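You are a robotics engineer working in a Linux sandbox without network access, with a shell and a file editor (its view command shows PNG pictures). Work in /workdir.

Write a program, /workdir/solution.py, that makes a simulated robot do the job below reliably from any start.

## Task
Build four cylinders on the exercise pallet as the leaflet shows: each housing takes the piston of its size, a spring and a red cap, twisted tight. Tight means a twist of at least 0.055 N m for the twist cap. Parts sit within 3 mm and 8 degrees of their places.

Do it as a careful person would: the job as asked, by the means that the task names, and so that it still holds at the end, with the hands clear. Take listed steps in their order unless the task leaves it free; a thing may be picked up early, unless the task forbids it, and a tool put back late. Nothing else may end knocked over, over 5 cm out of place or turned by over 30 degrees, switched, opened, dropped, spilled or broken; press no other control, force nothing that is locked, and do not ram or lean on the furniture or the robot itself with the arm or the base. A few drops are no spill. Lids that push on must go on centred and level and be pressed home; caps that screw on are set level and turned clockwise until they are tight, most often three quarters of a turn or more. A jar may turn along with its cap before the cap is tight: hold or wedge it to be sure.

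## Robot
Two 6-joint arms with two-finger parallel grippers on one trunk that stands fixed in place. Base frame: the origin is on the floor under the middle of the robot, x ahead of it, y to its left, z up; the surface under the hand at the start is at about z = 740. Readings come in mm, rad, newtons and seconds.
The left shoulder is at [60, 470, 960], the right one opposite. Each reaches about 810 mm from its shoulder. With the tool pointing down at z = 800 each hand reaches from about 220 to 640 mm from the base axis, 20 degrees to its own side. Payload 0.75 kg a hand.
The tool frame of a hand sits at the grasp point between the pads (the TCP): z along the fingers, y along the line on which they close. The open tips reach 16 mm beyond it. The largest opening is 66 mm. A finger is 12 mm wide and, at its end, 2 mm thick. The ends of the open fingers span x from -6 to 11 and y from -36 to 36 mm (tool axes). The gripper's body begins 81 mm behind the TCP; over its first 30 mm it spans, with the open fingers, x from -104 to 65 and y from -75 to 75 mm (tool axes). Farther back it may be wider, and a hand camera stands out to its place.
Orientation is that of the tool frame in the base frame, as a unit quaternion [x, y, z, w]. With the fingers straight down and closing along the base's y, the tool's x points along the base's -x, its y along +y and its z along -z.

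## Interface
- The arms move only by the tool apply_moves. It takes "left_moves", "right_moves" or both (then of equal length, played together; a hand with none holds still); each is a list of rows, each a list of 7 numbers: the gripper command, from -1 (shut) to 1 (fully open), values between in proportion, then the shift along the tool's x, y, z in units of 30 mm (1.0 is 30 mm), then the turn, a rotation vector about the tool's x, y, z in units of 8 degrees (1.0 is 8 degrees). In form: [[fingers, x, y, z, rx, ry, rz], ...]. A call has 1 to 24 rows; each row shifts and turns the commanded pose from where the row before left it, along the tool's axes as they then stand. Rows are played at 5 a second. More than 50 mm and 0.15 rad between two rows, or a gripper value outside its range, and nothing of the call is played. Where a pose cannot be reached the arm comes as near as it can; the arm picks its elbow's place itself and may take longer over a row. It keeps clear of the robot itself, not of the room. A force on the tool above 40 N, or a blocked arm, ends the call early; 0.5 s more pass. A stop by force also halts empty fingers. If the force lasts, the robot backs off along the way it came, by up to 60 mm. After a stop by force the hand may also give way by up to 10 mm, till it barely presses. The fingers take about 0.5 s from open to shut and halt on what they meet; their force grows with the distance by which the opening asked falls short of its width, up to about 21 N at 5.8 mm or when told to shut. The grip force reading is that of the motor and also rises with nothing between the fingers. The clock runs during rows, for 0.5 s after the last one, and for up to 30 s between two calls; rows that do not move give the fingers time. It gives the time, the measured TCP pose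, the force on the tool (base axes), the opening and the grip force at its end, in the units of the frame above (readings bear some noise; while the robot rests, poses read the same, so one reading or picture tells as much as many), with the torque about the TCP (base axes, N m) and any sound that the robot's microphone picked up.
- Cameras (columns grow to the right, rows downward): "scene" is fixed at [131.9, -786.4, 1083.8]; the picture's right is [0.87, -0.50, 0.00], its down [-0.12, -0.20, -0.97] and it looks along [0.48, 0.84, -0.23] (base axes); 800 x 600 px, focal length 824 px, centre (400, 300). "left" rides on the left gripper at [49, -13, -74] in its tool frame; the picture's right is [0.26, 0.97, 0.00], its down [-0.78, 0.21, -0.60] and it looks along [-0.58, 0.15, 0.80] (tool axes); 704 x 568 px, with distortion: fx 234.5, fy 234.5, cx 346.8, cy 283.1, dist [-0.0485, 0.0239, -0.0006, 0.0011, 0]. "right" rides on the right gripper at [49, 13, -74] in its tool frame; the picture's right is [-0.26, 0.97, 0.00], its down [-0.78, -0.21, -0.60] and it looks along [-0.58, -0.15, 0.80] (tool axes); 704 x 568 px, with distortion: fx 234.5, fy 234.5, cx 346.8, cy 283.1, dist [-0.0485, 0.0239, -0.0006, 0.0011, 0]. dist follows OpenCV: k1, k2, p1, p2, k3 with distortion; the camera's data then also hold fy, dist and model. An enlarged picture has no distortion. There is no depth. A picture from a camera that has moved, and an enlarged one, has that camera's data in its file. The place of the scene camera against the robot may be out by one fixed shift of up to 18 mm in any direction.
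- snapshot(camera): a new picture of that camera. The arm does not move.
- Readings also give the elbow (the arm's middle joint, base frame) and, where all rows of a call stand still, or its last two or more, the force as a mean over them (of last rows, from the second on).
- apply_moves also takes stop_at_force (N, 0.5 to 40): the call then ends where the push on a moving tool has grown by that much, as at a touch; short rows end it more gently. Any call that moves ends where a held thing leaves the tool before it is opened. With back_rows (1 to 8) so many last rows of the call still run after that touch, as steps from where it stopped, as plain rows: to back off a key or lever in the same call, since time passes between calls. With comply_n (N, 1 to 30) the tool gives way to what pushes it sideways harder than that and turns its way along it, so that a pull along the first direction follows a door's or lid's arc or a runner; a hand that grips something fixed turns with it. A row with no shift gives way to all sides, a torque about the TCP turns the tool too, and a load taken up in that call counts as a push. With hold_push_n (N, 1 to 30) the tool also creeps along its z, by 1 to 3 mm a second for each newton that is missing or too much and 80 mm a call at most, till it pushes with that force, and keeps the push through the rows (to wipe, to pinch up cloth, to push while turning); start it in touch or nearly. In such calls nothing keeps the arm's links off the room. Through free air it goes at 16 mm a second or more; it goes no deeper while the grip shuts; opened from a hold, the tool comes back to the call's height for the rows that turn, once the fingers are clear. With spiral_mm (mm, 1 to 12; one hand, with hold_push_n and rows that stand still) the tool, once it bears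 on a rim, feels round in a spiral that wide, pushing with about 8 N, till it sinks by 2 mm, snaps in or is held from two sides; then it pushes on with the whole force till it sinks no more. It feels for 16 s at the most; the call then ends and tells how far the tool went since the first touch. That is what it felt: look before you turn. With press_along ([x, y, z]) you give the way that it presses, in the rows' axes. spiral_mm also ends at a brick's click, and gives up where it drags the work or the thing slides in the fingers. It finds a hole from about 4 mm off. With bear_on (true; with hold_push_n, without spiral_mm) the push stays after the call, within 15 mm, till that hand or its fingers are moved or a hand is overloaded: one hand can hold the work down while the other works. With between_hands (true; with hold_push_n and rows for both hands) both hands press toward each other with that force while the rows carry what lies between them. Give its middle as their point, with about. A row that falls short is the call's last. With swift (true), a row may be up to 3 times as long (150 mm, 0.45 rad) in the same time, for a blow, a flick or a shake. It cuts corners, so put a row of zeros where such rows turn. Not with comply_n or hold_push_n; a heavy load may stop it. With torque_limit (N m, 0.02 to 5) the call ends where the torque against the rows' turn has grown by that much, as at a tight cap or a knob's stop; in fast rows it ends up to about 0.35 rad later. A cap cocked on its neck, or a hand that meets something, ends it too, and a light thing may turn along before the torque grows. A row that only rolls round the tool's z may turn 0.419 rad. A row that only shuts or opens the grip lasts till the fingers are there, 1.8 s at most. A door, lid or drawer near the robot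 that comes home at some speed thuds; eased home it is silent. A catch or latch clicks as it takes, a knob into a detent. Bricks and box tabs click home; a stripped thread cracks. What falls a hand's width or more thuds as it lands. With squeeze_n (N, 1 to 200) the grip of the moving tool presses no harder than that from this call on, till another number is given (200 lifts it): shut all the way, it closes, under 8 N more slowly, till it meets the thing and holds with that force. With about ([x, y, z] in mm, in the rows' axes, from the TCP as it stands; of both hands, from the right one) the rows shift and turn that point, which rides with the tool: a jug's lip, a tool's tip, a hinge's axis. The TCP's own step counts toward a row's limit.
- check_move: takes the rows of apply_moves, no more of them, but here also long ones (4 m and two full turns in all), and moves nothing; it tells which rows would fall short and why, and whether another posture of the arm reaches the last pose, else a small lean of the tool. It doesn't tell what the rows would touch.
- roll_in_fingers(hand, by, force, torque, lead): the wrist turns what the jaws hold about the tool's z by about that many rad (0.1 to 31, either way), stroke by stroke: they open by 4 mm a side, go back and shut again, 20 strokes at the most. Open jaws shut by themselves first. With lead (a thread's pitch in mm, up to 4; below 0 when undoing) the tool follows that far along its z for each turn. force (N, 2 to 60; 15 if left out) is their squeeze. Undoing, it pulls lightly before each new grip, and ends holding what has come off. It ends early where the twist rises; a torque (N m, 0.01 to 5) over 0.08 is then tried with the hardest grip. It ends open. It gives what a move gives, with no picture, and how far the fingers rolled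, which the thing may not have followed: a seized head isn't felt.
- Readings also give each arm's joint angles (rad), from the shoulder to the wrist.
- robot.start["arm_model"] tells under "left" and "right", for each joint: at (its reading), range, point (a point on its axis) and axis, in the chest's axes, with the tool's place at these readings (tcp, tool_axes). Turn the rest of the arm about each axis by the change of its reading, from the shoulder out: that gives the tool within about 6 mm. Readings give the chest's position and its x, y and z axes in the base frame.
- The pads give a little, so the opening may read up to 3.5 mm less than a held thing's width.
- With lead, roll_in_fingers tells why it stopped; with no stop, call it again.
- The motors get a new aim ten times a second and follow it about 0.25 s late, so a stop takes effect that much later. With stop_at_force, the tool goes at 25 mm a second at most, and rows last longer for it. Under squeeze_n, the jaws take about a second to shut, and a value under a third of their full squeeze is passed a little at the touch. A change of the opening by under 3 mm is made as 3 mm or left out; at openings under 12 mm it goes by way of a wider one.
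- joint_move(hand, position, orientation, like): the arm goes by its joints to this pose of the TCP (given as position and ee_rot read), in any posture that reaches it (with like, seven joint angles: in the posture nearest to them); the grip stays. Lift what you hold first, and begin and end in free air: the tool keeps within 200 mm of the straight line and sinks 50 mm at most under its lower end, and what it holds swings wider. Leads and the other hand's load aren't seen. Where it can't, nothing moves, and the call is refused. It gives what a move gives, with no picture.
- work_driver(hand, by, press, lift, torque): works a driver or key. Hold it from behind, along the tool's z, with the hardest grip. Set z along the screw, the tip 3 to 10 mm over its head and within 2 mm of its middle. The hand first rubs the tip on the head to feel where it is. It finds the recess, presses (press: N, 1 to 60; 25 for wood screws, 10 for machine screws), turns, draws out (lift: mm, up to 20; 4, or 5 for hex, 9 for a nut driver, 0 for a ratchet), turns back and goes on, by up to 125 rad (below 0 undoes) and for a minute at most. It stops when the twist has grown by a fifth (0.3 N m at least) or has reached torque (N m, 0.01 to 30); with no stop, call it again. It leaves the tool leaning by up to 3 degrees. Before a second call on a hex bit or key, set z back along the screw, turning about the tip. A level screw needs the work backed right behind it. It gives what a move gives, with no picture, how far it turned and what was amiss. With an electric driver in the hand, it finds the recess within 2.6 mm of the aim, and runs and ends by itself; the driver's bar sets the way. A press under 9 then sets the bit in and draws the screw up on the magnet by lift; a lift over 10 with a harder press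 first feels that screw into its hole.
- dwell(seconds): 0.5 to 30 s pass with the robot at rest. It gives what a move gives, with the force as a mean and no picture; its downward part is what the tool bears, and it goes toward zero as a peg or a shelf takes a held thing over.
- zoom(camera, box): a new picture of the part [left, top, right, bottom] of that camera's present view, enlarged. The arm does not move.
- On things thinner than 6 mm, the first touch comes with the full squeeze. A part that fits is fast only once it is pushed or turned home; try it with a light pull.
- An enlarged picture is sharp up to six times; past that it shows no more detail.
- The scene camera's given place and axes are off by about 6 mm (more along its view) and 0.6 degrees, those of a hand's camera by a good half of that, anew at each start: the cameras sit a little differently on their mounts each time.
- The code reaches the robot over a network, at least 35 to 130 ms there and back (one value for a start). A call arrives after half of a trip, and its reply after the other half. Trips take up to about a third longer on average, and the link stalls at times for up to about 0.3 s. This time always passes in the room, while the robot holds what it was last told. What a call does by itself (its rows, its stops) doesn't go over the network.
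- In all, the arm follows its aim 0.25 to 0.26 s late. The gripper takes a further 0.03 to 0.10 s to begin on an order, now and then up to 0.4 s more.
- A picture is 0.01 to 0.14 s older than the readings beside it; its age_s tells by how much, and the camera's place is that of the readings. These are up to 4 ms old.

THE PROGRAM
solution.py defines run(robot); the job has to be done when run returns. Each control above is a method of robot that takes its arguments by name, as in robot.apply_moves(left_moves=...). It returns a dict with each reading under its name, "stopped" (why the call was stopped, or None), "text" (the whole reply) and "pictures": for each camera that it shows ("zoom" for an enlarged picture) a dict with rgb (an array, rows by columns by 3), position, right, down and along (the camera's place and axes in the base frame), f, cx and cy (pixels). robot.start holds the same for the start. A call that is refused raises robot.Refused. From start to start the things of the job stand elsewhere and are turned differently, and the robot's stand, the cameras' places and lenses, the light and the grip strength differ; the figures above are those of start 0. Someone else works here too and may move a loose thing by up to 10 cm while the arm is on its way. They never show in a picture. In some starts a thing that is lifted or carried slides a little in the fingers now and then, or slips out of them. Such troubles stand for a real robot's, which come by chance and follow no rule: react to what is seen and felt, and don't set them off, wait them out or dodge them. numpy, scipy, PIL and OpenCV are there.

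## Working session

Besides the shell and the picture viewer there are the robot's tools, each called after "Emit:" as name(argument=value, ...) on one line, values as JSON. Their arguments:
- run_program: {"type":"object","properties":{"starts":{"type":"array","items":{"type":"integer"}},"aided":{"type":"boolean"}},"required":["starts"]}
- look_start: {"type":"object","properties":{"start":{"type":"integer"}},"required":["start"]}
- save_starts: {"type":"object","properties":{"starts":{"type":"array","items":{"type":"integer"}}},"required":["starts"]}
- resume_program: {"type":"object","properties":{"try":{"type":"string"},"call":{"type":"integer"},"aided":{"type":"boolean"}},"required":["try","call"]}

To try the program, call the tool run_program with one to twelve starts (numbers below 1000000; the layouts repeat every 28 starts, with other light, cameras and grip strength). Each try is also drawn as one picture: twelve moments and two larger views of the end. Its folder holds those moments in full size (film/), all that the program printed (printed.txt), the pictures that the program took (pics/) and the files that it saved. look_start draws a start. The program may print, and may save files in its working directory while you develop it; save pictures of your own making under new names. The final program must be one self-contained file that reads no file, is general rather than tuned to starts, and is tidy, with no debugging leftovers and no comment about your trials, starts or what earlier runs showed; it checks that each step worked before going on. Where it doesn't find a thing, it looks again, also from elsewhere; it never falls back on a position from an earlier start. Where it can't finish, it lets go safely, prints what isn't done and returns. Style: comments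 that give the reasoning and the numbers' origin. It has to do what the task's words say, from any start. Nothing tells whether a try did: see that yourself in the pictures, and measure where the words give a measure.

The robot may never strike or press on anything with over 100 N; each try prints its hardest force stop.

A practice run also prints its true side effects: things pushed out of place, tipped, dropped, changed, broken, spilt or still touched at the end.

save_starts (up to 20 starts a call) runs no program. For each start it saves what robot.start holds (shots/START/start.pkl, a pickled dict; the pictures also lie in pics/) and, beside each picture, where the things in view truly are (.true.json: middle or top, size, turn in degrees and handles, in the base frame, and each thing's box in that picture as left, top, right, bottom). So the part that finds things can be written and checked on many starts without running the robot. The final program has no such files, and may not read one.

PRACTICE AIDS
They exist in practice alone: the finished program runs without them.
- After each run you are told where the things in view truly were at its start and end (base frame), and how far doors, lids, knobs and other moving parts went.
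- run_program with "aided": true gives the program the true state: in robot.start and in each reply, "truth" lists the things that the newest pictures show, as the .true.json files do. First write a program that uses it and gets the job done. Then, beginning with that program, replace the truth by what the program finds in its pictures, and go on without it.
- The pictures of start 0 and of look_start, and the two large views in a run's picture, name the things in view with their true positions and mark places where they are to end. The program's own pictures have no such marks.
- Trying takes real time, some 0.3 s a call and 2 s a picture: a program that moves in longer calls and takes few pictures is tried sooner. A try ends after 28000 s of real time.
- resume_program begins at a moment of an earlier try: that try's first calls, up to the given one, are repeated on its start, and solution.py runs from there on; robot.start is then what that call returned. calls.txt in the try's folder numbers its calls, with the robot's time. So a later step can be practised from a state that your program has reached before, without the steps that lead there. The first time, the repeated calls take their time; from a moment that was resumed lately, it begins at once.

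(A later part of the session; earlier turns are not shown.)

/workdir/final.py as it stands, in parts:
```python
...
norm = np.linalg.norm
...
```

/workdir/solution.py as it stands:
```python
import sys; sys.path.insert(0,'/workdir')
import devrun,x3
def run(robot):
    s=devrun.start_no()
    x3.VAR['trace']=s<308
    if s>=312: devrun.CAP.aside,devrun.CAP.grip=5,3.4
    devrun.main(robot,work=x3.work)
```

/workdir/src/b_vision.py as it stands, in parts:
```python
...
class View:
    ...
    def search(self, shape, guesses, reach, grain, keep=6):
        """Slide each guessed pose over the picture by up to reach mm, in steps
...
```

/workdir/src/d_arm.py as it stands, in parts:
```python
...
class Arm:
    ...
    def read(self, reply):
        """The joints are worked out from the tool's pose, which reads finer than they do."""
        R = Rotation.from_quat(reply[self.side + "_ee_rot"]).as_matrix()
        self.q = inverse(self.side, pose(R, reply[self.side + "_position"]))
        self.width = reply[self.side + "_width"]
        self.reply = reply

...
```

```bash
cd /workdir && cat ed.py go.sh sm.sh build.py; python3 - <<'E'
import glob,re,numpy as np
H=[];W=[]
for f in sorted(glob.glob('runs/06[02]_start*/log.txt')+glob.glob('runs/05[14]_start*/log.txt')):
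    prev=''
    for l in open(f):
        m=re.search(r'housing ([\d.]+) \[(.*?)\] n (\d+)',l)
        if m and 'watch' not in l and 'recog' not in l: H.append((float(m.group(1)),int(m.group(3)),f.split('/')[1],l.split()[0]))
        m=re.search(r'watch (\w+ \w+) ([\d.]+) moved \[(.*?)\]',l)
        if m and 'grasp' in prev: W.append((np.linalg.norm([float(x) for x in m.group(3).split()]),m.group(1),f.split('/')[1],l.split()[0]))
        if 'travel' not in l: prev=l
H.sort(); print(len(H)); print(H[:25])
w=np.array([x[0] for x in W]); print(len(w),np.percentile(w,[50,75,90,95,98,99]))
E
```

```text
def sub(p,*pairs):
    p='/workdir/src/'+p; s=open(p).read()
    for a,b in pairs:
        assert s.count(a)==1,(p,a,s.count(a))
        s=s.replace(a,b)
    open(p,'w').write(s)
def block(p,start,end,new):
    p='/workdir/src/'+p; s=open(p).read(); assert s.count(start)==1,(p,start,s.count(start)); i=s.index(start); j=s.index(end,i) if end else len(s)
    open(p,'w').write(s[:i]+new+s[j:])
#!/bin/bash
# go.sh [resume-run ck] stop
if [ $# -ge 3 ]; then R="resume='$1/ck_$2.pkl',"; grep "===== ${2//_/ }" runs/$1/log.txt; S=$3; else R=""; S=$1; fi
printf "import sys; sys.path.insert(0,'/workdir')\nimport devrun\ndef run(robot): devrun.main(robot,${R}stop='$S')\n" > /workdir/solution.py
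cd /workdir; python3 -c "import devrun"
#!/bin/bash
for d in /workdir/runs/${1}_*; do echo "## $(basename $d) $(grep '=====' $d/log.txt | tail -1) $(grep cpu $d/log.txt | cut -d' ' -f2-)"; grep "MISHAP\|CHAOS\|SOUND\|GONE\|astray\|False\|Error\|Unfinished\|spare -\|LAG" $d/log.txt | cut -c1-${2:-110} | uniq -f1 | head -${3:-14}; grep GAIN $d/log.txt | cut -d' ' -f4- | tr '\n' '|'; echo; done
import re,glob
out=['''"""Builds four cylinders on the exercise pallet: housings, pistons, springs, then caps twisted tight.

The arms are soft and their readings are degrees off, so the program first calibrates each arm and its
camera on the pallet. It finds parts by colour, fits their outlines in enlarged pictures, and measures
each again before it grasps it, in the fingers, and in its place. Lengths are in mm, in the base frame.
"""
''']
for f in sorted(glob.glob('/workdir/src/[a-z]_*.py')):
    s=re.sub(r'# DEV-BEGIN.*?# DEV-END\n','',open(f).read(),flags=re.S)
    s=''.join(l for l in s.splitlines(True) if not l.rstrip().endswith('# DEV'))
    s=s.replace('#FINAL ','').replace(' as mishap:',':')
    out.append(s.strip('\n')+'\n')
open('/workdir/final.py','w').write(out[0]+'\n\n'.join(out[1:]))
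984
[(0.05, 245, '051_start238', '#767'), (0.06, 227, '051_start238', '#753'), (0.06, 340, '051_start231', '#689'), (0.07, 45, '062_start293', '#727'), (0.07, 62, '054_start256', '#810'), (0.08, 211, '051_start231', '#719'), (0.08, 227, '062_start296', '#908'), (0.08, 276, '054_start266', '#624'), (0.09, 340, '051_start231', '#673'), (0.09, 383, '062_start294', '#454'), (0.1, 341, '062_start294', '#516'), (0.12, 365, '051_start231', '#677'), (0.13, 167, '054_start256', '#839'), (0.13, 386, '062_start294', '#532'), (0.15, 164, '051_start247', '#686'), (0.16, 183, '062_start293', '#754'), (0.17, 301, '062_start294', '#450'), (0.22, 39, '054_start274', '#689'), (0.22, 146, '051_start231', '#879'), (0.24, 215, '051_start243', '#628'), (0.25, 151, '054_start256', '#783'), (0.26, 306, '051_start243', '#587'), (0.28, 131, '051_start231', '#866'), (0.28, 268, '051_start243', '#617'), (0.28, 300, '051_start243', '#645')]
1004 [ 1.30384048  1.93584317  3.04959014  4.00998753  6.39119588 16.56426295]
```

```bash
cd /workdir && cat mk.py | head -30; python3 mk.py 400 062_start293:727 062_start293:754 062_start296:908 054_start256:810 054_start266:624 051_start238:753 051_start231:673 062_start294:450 051_start247:686 051_start243:628 054_start274:689 054_start256:839
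```

```text
import cv2,numpy as np,sys,glob
ims=[]; W=int(sys.argv[1]); C=1600//W
for a in sys.argv[2:]:
    r,n=a.split(':'); f=glob.glob('runs/%s*/x%04d_*.jpg'%(r,int(n)))[0]
    im=cv2.imread(f); im=(255*(im/255.)**.7).astype(np.uint8); im=cv2.resize(im,(W,W*568//704),interpolation=cv2.INTER_AREA); cv2.putText(im,r[-3:]+f.split('/')[-1][1:-4],(5,18),0,.55,(255,255,255),2); ims.append(im)
while len(ims)%C and len(ims)>C: ims.append(0*ims[0])
cv2.imwrite('v/m.png',np.vstack([np.hstack(ims[i:i+C]) for i in range(0,len(ims),C)]))
```

View /workdir/v/m.png

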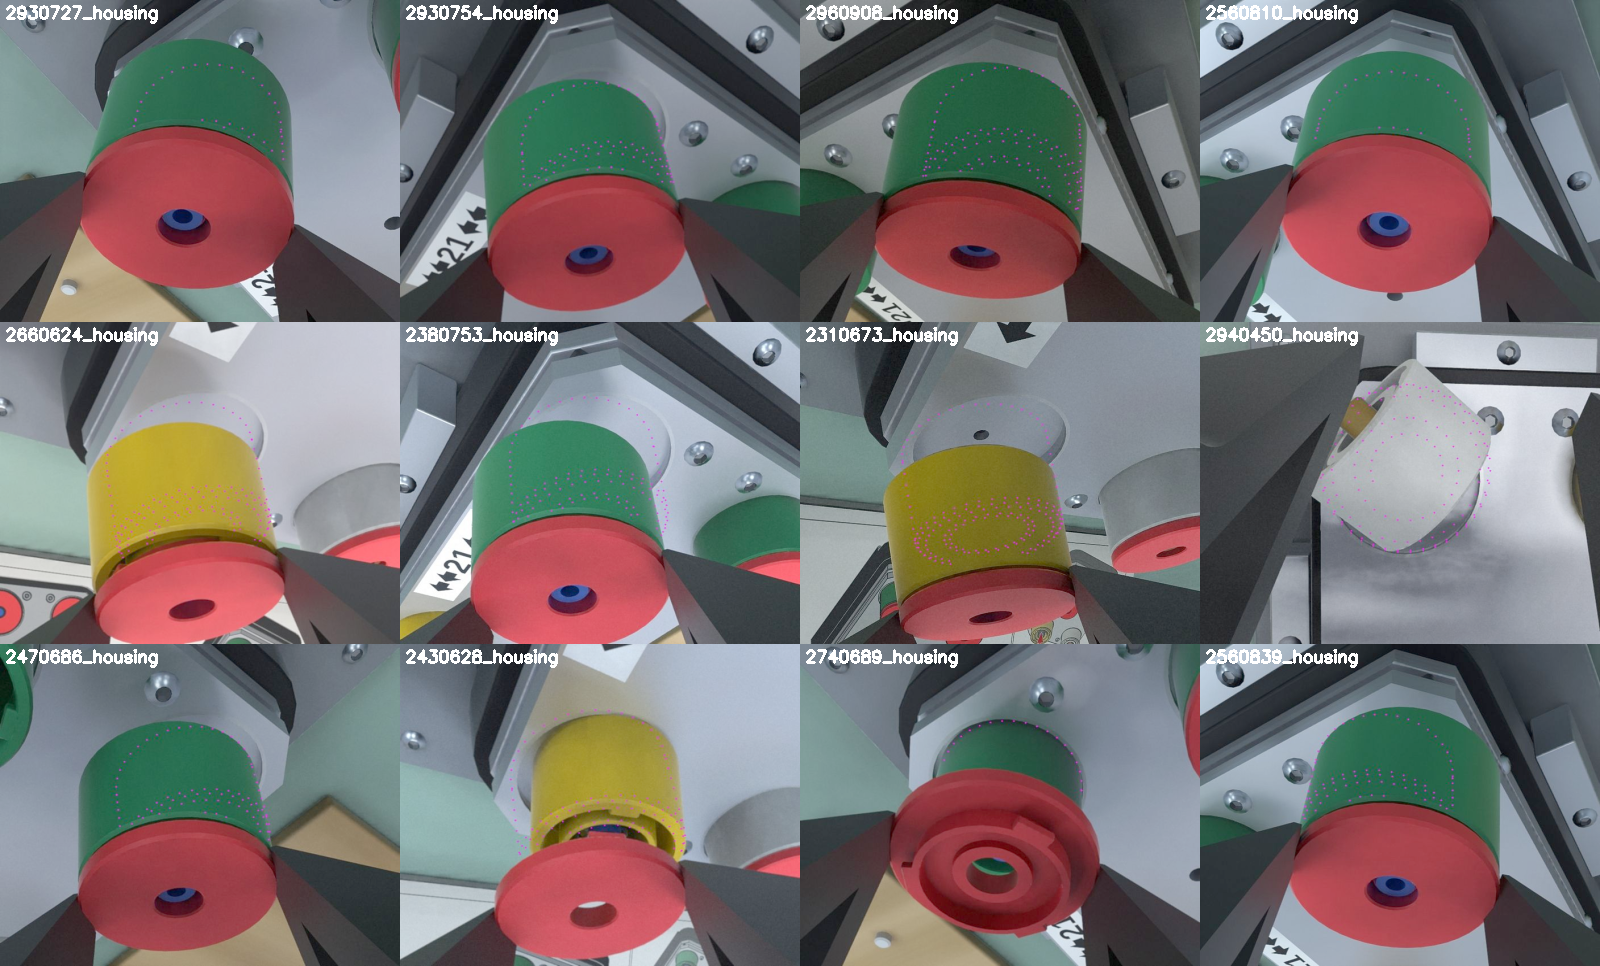

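```bash
cd /workdir && cat L.sh; ./L.sh 062_start293 700 775 'travel|home' 150; echo; ./L.sh 062_start296 885 930 'travel|home' 150
```

```text
#!/bin/bash
# L.sh RUN_startS from to [drop-regex]
echo "## $1"; awk -v a=$2 -v b=$3 '{n=substr($1,2)+0; if(n>=a&&n<=b)print}' /workdir/runs/$1/log.txt | grep -v "travel\|recognise [a-z ]* 0\.[0-4]\|home \[\|${4:-zzzz}" | cut -c1-${5:-140} | tr -s ' '
## 062_start293
#701 lower [-2.5 0. 29.5] push 0.00
#702 lower [-2.8 -0. 26.6] push -0.93
#703 lower [-2. 0.3 25.5] push -0.01
#704 lower [-0.4 0.1 25. ] push 1.46
#705 lower [ 0.3 0.2 23.2] push 0.04
#706 lower [ 0.6 0.3 23.2] push 0.96
#707 lower [ 0.7 0.3 23.2] push 1.96
#708 lower [ 1.5 0.3 23. ] push 2.76
#709 TRUE housing[465 1] t0 z[789 814] cap[466 2] t1 z[812 820] yaw 45 REL 331
#709 held 0.77 slid [-0.2 0.1 -0.5] swung 2.97 pitch 23.39 w 38.40 y 0.04
#709 down [ 1.4 0.3 23.5] spare 1.20 tilt [-0.3 -0.7]
#713 TRUE housing[464 1] t0 z[789 814] cap[464 1] t5 z[809 822] yaw 46 REL 332
#713 seated? red cap False 0.79 [0.6 0.5 1.3] tilt 4.40
#715 TRUE housing[464 1] t0 z[789 814] cap[464 1] t5 z[809 822] yaw 46 REL 332
#715 seated? red cap False 0.83 [0.5 0.1 1.2] tilt 4.71
#716 TRUE housing[464 1] t0 z[789 814] cap[464 1] t5 z[809 822] yaw 46 REL 332
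#716 astray 0.81 [ 0.5 0.1 23. ] tilt 4.72
#716 grasp left cost 0.38 lean 24.72 pitch 20.00 way [ 0.5 -0.3 -1. ] span 40 open 56
#719 TRUE housing[464 1] t0 z[789 814] cap[464 1] t5 z[809 822] yaw 46 REL 332
#719 watch red cap 0.88 moved [-0.1 0.3 0.2] tilt 4.79 low 810.83
#722 TRUE housing[464 1] t0 z[789 814] cap[464 1] t5 z[809 822] yaw 46 REL 332
#722 watch red cap 0.88 moved [ 0.1 -0. -0.3] tilt 4.83 low 810.50
#723 shut miss [-0.2 -1. 1.3] w 38.10
#726 held 0.83 slid [-1. -0.2 0.7] swung 0.84 pitch 20.72 w 38.10 y -0.27
#727 TRUE housing[449 11] t3 z[813 841] cap[449 10] t3 z[835 846] yaw 31 REL 333
#727 housing 0.07 [0.2 1.7 1.4] n 45
#729 lower [-2.8 -1.2 28.8] push 0.00
#730 lower [-2.5 -0.7 26.9] push 0.10
#731 lower [-1.6 -0.2 25.8] push 1.00
#732 lower [-0.5 -0. 25.1] push 2.39
#733 lower [ 2. 0.1 24.6] push 2.18
#734 lower [ 2.4 0.2 24.4] push 3.97
#735 TRUE housing[464 0] t8 z[788 820] cap[465 -1] t8 z[809 825] yaw 31 REL 334
#735 held 0.83 slid [ 0.7 -0.1 -0.3] swung 5.67 pitch 26.34 w 38.20 y -0.34
#735 down [ 1.7 0. 24.5] spare 0.21 tilt [7. 0.8]
#739 TRUE housing[464 1] t6 z[788 819] cap[466 0] t6 z[810 824] yaw 31 REL 333
#739 seated? red cap False 0.87 [ 1.4 -0.8 2.4] tilt 5.83
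#741 TRUE housing[464 1] t6 z[788 819] cap[466 0] t6 z[810 824] yaw 31 REL 333
#741 seated? red cap False 0.89 [ 1.3 -0.3 2.3] tilt 6.16
#742 TRUE housing[464 1] t6 z[788 819] cap[466 0] t6 z[810 824] yaw 31 REL 333
#742 astray 0.88 [ 1.3 -0.3 24.1] tilt 6.17
#742 grasp right cost 0.79 lean 21.06 pitch 25.00 way [ 0.2 0.6 -1. ] span 40 open 56
#745 TRUE housing[464 1] t6 z[788 819] cap[466 0] t6 z[810 824] yaw 31 REL 333
#745 watch red cap 0.80 moved [ 0.2 -0. 0.3] tilt 5.91 low 811.70
#749 TRUE housing[464 1] t6 z[788 819] cap[466 0] t6 z[810 824] yaw 31 REL 333
#749 watch red cap 0.77 moved [ 0.3 -0.1 -0. ] tilt 5.72 low 811.74
#750 shut miss [-1. -0.9 0.1] w 38.10
#753 held 0.73 slid [-1.3 0. 0.1] swung 1.38 pitch 26.28 w 38.10 y 0.06
#754 TRUE housing[457 -13] t4 z[815 843] cap[457 -13] t4 z[836 848] yaw 61 REL 334
#754 housing 0.16 [ 5.3 4.2 -2.7] n 183
#759 lower [-2.5 -0.4 27.8] push 0.00
#760 lower [-2.2 0.6 26.3] push 0.52
#761 lower [-1.8 0.7 26.1] push 2.24
#762 lower [ 0.7 0.5 25.6] push 2.08
#763 lower [ 1.2 0.5 25.5] push 3.98
#764 lower [ 1.9 0.5 25.2] push 5.71
#765 TRUE housing[464 2] t7 z[789 819] cap[465 3] t6 z[811 824] yaw 63 REL 332
#765 held 0.72 slid [ 0.4 -0. -0.1] swung 3.53 pitch 29.81 w 38.10 y 0.06
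#765 down [ 1.6 0.5 25.2] spare -0.47 tilt [ 6.1 -0.1]
#766 CHAOS drop red cap [466.8 8.2 833.6]
#768 MISHAP chaos: the held thing left the tool
#772 TRUE housing[464 2] t0 z[789 814] cap[464 2] t0 z[811 819] yaw 62 REL 332
#772 seated? red cap True 0.80 [0.6 0.6 0.4] tilt 0.22

## 062_start296
#885 lower [-0.7 0.6 24.7] push 2.04
#886 lower [ 1.3 0.5 23.8] push 1.43
#887 lower [ 2.5 0.7 23.6] push 2.43
#888 TRUE housing[466 70] t3 z[789 816] cap[466 71] t2 z[812 822] yaw 129 REL 272
#888 held 0.81 slid [ 0.1 0. -0.2] swung 0.22 pitch 30.19 w 38.20 y 0.12
#888 down [ 2.3 0.8 23.7] spare 1.00 tilt [2.1 0.6]
#892 TRUE housing[465 69] t0 z[789 814] cap[465 69] t5 z[809 822] yaw 129 REL 270
#892 seated? red cap False 0.87 [0.6 0.1 1.2] tilt 4.92
#895 TRUE housing[465 69] t0 z[789 814] cap[465 69] t5 z[809 822] yaw 129 REL 270
#895 seated? red cap False 0.86 [0.8 0.5 0.9] tilt 4.67
#896 TRUE housing[465 69] t0 z[789 814] cap[465 69] t5 z[809 822] yaw 129 REL 270
#896 astray 0.86 [ 0.8 0.5 22.7] tilt 4.66
#896 grasp left cost 0.66 lean 21.94 pitch 25.00 way [ 0.6 -0.3 -1. ] span 40 open 56
#898 TRUE housing[465 69] t0 z[789 814] cap[465 69] t5 z[809 822] yaw 129 REL 270
#898 watch red cap 0.85 moved [ 0.4 -0.3 0.2] tilt 4.54 low 810.65
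#903 TRUE housing[465 69] t0 z[789 814] cap[465 69] t5 z[809 822] yaw 129 REL 270
#903 watch red cap 0.82 moved [-0.8 -0.2 -0. ] tilt 4.35 low 810.65
#904 shut miss [0.8 1. 0.1] w 38.20
#907 held 0.75 slid [-2.5 -0.3 -0.1] swung 9.29 pitch 33.13 w 38.20 y -0.20
#908 TRUE housing[448 77] t12 z[814 847] cap[450 75] t12 z[835 851] yaw 139 REL 275
#908 housing 0.08 [1. 0.8 1.1] n 227
#911 lower [-3.4 -0.6 28.8] push 0.00
#912 lower [-3. -0.5 27. ] push 0.20
#913 lower [-1.4 -0.4 25.9] push 1.07
#914 lower [ 0.4 -0.3 25.8] push 2.96
#915 lower [ 0.9 -0.2 25.6] push 3.07
#916 lower [ 2.1 -0.2 24.8] push 4.29
#917 lower [ 2.6 -0.2 23.6] push 5.08
#918 TRUE housing[466 68] t3 z[789 816] cap[466 67] t3 z[810 821] yaw 139 REL 275
#918 held 0.68 slid [0.1 0.1 0.2] swung 1.98 pitch 35.03 w 38.20 y -0.12
#918 down [ 2.6 -0. 23.4] spare 1.32 tilt [ 2.3 -0.6]
#922 TRUE housing[465 68] t0 z[789 814] cap[465 68] t0 z[811 819] yaw 140 REL 275
#922 seated? red cap True 0.82 [ 1.7 -0.9 0.1] tilt 0.20
#927 twist left lean 15.00 F [ 3.5 -3.9 23.4] [-13.4]
```

```bash
cd /workdir && python3 - <<'E'
import glob,re,numpy as np
rows=[]
for f in sorted(glob.glob('runs/0[56]?_start*/log.txt')):
    L=open(f).read().splitlines()
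    for i,l in enumerate(L):
        if re.search(r' down \[',l) and 'set down' not in l:
            nxt=[(j,x) for j,x in enumerate(L[i+1:i+8],i+1) if 'seated? red cap' in x]
            if nxt:
                j,x=nxt[0]
                tr=L[j-1] if 'TRUE' in L[j-1] else ''
                m=re.search(r'cap\[.*?\] t(\d+) z\[(\d+) (\d+)\].*REL (\d+)',tr)
                t=float(x.split('tilt')[1])
                rows.append((t,'True' in x,m.groups() if m else None,f.split('/')[1],x.split()[0],re.sub(r' +',' ',l.split('down')[1]),re.sub(r' +',' ',x.split('cap')[1])))
print(len(rows), np.histogram([r[0] for r in rows],[0,1,2,3.25,4,5,6,8,12,180]))
for r in sorted(rows):
    if r[0]>1.8 or not r[1]: print(r[2],r[3],r[4],r[5],'|',r[6])
print(sorted(int(r[2][3]) for r in rows if r[2] and r[0]<1.8))
E
```

```text
189 (array([159,   3,   1,   4,  17,   4,   1,   0,   0]), array([  0.  ,   1.  ,   2.  ,   3.25,   4.  ,   5.  ,   6.  ,   8.  ,
        12.  , 180.  ]))Traceback (most recent call last):
  File "<stdin>", line 15, in <module>
TypeError: '<' not supported between instances of 'tuple' and 'NoneType'
```

```bash
cd /workdir && cat > t88.py <<'E'
import glob,re,sys,numpy as np
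rows=[]
for f in sorted(glob.glob('runs/%s_start*/log.txt'%sys.argv[1])):
    L=open(f).read().splitlines()
    for i,l in enumerate(L):
        if re.search(r' down \[',l) and 'set down' not in l:
            nxt=[(j,x) for j,x in enumerate(L[i+1:i+8],i+1) if 'seated? red cap' in x]
            if nxt:
                j,x=nxt[0]
                tr=L[j-1] if 'TRUE' in L[j-1] else ''
                m=re.search(r'cap\[.*?\] t(\d+) z\[(\d+) (\d+)\].*REL (\d+)',tr)
                t=float(x.split('tilt')[1])
                rows.append((t,'True' in x,m.groups() if m else (),f.split('/')[1],x.split()[0],re.sub(r' +',' ',l.split('down')[1]),re.sub(r' +',' ',x.split('cap')[1])))
print(len(rows), np.histogram([r[0] for r in rows],[0,1,2,3.25,4,5,6,8,12,180])[0])
for r in sorted(rows):
    if r[0]>1.8 or not r[1]: print(r[2],r[3][:3],r[3][-3:],r[4],r[5],'|',r[6])
print(sorted(int(r[2][3]) for r in rows if r[2] and r[0]<1.8))
E
python3 t88.py '0[56]?'
```

```text
189 [159   3   1   4  17   4   1   0   0]
() 050 203 #602  [-0.2 -0.6 22. ] spare 1.62 tilt [-2.1 0.5] |  False 0.88 [ 0.4 -0.3 -2.1] tilt 0.18
() 050 197 #587  [ 1.3 -0.2 23.3] spare 0.30 tilt [5. 0.1] |  False 0.89 [ 0.2 -0.2 -2.6] tilt 0.23
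() 050 203 #645  [-0.4 -0.7 22.1] spare 1.51 tilt [-3.1 0.4] |  False 0.88 [ 0.4 -0.2 -2.5] tilt 0.28
() 050 197 #648  [ 0.3 -0.3 22.2] spare 1.43 tilt [-1.8 0.3] |  False 0.89 [ 0.3 -0.2 -2.9] tilt 0.32
('2', '813', '822', '30') 062 292 #987  [-0.1 1. 24.3] spare 0.37 tilt [ 2. -0.2] |  True 0.84 [-0.6 0.9 3.1] tilt 1.93
('2', '812', '822', '354') 060 281 #675  [-0.2 -0.2 23.9] spare 0.91 tilt [-0.3 0.1] |  True 0.81 [2. 0.4 2.6] tilt 2.25
() 051 225 #601  [ 1.2 0.2 22.8] spare 0.77 tilt [-2.9 -0.3] |  False 0.90 [1.3 0.9 0.8] tilt 3.70
('4', '810', '821', '43') 054 266 #610  [ 0.5 0.6 24.5] spare 0.24 tilt [ 1.2 -0. ] |  False 0.77 [ 0.2 -0.3 1.1] tilt 3.80
('4', '810', '821', '307') 054 264 #581  [ 1.4 1.1 24.1] spare 0.63 tilt [1.1 0.3] |  False 0.77 [ 0. -0.4 1.4] tilt 3.84
('4', '810', '821', '5') 060 286 #1046  [ 1.8 0.3 23.7] spare 1.02 tilt [1.9 0.2] |  False 0.87 [1.4 0.2 1.4] tilt 3.93
('4', '810', '821', '15') 054 255 #596  [-0.1 -0. 23.6] spare 1.10 tilt [0.9 0.2] |  False 0.81 [ 0. -1.6 0.6] tilt 4.08
('4', '810', '821', '289') 060 282 #664  [ 0.5 -0. 23.2] spare 1.51 tilt [0.3 0.2] |  False 0.79 [ 0.5 -1. 1.1] tilt 4.17
('5', '809', '822', '110') 054 264 #725  [ 1.1 0.5 23.3] spare 1.44 tilt [1.6 0.1] |  False 0.83 [1.3 0.5 1.6] tilt 4.33
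('5', '809', '822', '332') 062 293 #713  [ 1.4 0.3 23.5] spare 1.20 tilt [-0.3 -0.7] |  False 0.79 [0.6 0.5 1.3] tilt 4.40
('5', '809', '822', '304') 060 291 #917  [ 1. 0.1 23. ] spare 1.69 tilt [1.4 0.2] |  False 0.85 [1.4 0.9 0.9] tilt 4.46
('5', '809', '822', '207') 054 275 #758  [ 1.2 0.2 23.7] spare 0.97 tilt [ 1.5 -0.2] |  False 0.81 [1. 0.8 1.6] tilt 4.48
() 051 231 #851  [ 0.7 0.2 23.3] spare 0.29 tilt [-2.7 -0.1] |  False 0.89 [0.4 1.1 1.1] tilt 4.54
('5', '809', '822', '217') 054 275 #731  [ 1.9 0.7 23.7] spare 0.97 tilt [1.6 0.1] |  False 0.82 [0.5 1.4 1.5] tilt 4.58
('175', '813', '826', '15') 054 274 #740  [ 1.6 0.2 23.1] spare 1.60 tilt [1.4 0.1] |  False 0.60 [1.1 1.7 1.1] tilt 4.60
('5', '809', '822', '7') 054 256 #797  [ 0.4 0.3 23.6] spare 1.13 tilt [1.5 0.1] |  False 0.87 [ 0.5 -0.8 1.1] tilt 4.60
('5', '809', '822', '221') 054 275 #785  [ 1.8 -0.1 23.7] spare 1.02 tilt [1.9 0.9] |  False 0.82 [0.8 1.1 1.8] tilt 4.61
('5', '809', '822', '294') 054 256 #918  [ 1. 0.5 23.1] spare 1.60 tilt [1.8 0.4] |  False 0.86 [1.2 0.5 1.1] tilt 4.68
() 051 230 #749  [ 0.9 0. 23.2] spare 0.40 tilt [-4.8 0.5] |  False 0.90 [1.2 0.4 1.2] tilt 4.74
() 051 247 #673  [ 0.9 0.3 23.1] spare 0.53 tilt [-5.1 0.3] |  False 0.86 [ 1.6 -0. 2. ] tilt 4.75
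('5', '809', '822', '44') 060 280 #741  [ 1.4 0.9 23.8] spare 1.30 tilt [2. 0.6] |  False 0.83 [ 1.3 -0.3 1.2] tilt 4.79
('175', '814', '825', '358') 054 274 #797  [ 2.1 0.6 23.8] spare 0.87 tilt [ 2. -0.1] |  False 0.56 [1.5 2.4 1.3] tilt 4.89
('5', '809', '822', '270') 062 296 #892  [ 2.3 0.8 23.7] spare 1.00 tilt [2.1 0.6] |  False 0.87 [0.6 0.1 1.2] tilt 4.92
('5', '809', '822', '342') 054 256 #769  [ 0.8 0.8 23.2] spare 1.46 tilt [ 1.8 -0.2] |  False 0.84 [ 1.5 -0. 1.3] tilt 5.04
('175', '813', '826', '30') 054 274 #700  [ 0.5 -0.1 22.9] spare 1.79 tilt [2. 0.] |  False 0.62 [ 1. -1.1 0.9] tilt 5.15
('175', '813', '826', '336') 054 274 #768  [ 1.2 0.5 23.2] spare 1.50 tilt [ 2.1 -0.1] |  False 0.62 [ 0.4 -0.5 1. ] tilt 5.30
('6', '810', '824', '333') 062 293 #739  [ 1.7 0. 24.5] spare 0.21 tilt [7. 0.8] |  False 0.87 [ 1.4 -0.8 2.4] tilt 5.83
('6', '810', '824', '1') 054 256 #825  [ 1.6 0.5 24.5] spare 0.22 tilt [ 6.8 -0.7] |  False 0.86 [ 0.9 -1.3 2.5] tilt 6.31
[1, 5, 5, 6, 6, 8, 20, 20, 22, 22, 29, 33, 35, 36, 39, 41, 43, 44, 44, 46, 49, 61, 64, 66, 68, 70, 73, 78, 78, 79, 80, 81, 82, 86, 91, 99, 102, 103, 105, 107, 111, 112, 112, 113, 115, 120, 127, 130, 133, 134, 136, 138, 139, 142, 142, 144, 151, 155, 160, 160, 162, 162, 174, 177, 187, 196, 197, 201, 202, 203, 214, 220, 220, 220, 224, 226, 229, 233, 237, 240, 246, 246, 249, 250, 253, 254, 263, 264, 264, 265, 275, 278, 279, 281, 284, 286, 290, 292, 292, 298, 300, 301, 304, 306, 306, 307, 308, 312, 318, 319, 322, 325, 332, 339, 341, 343, 345, 346, 348, 351, 353, 354, 358]
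```

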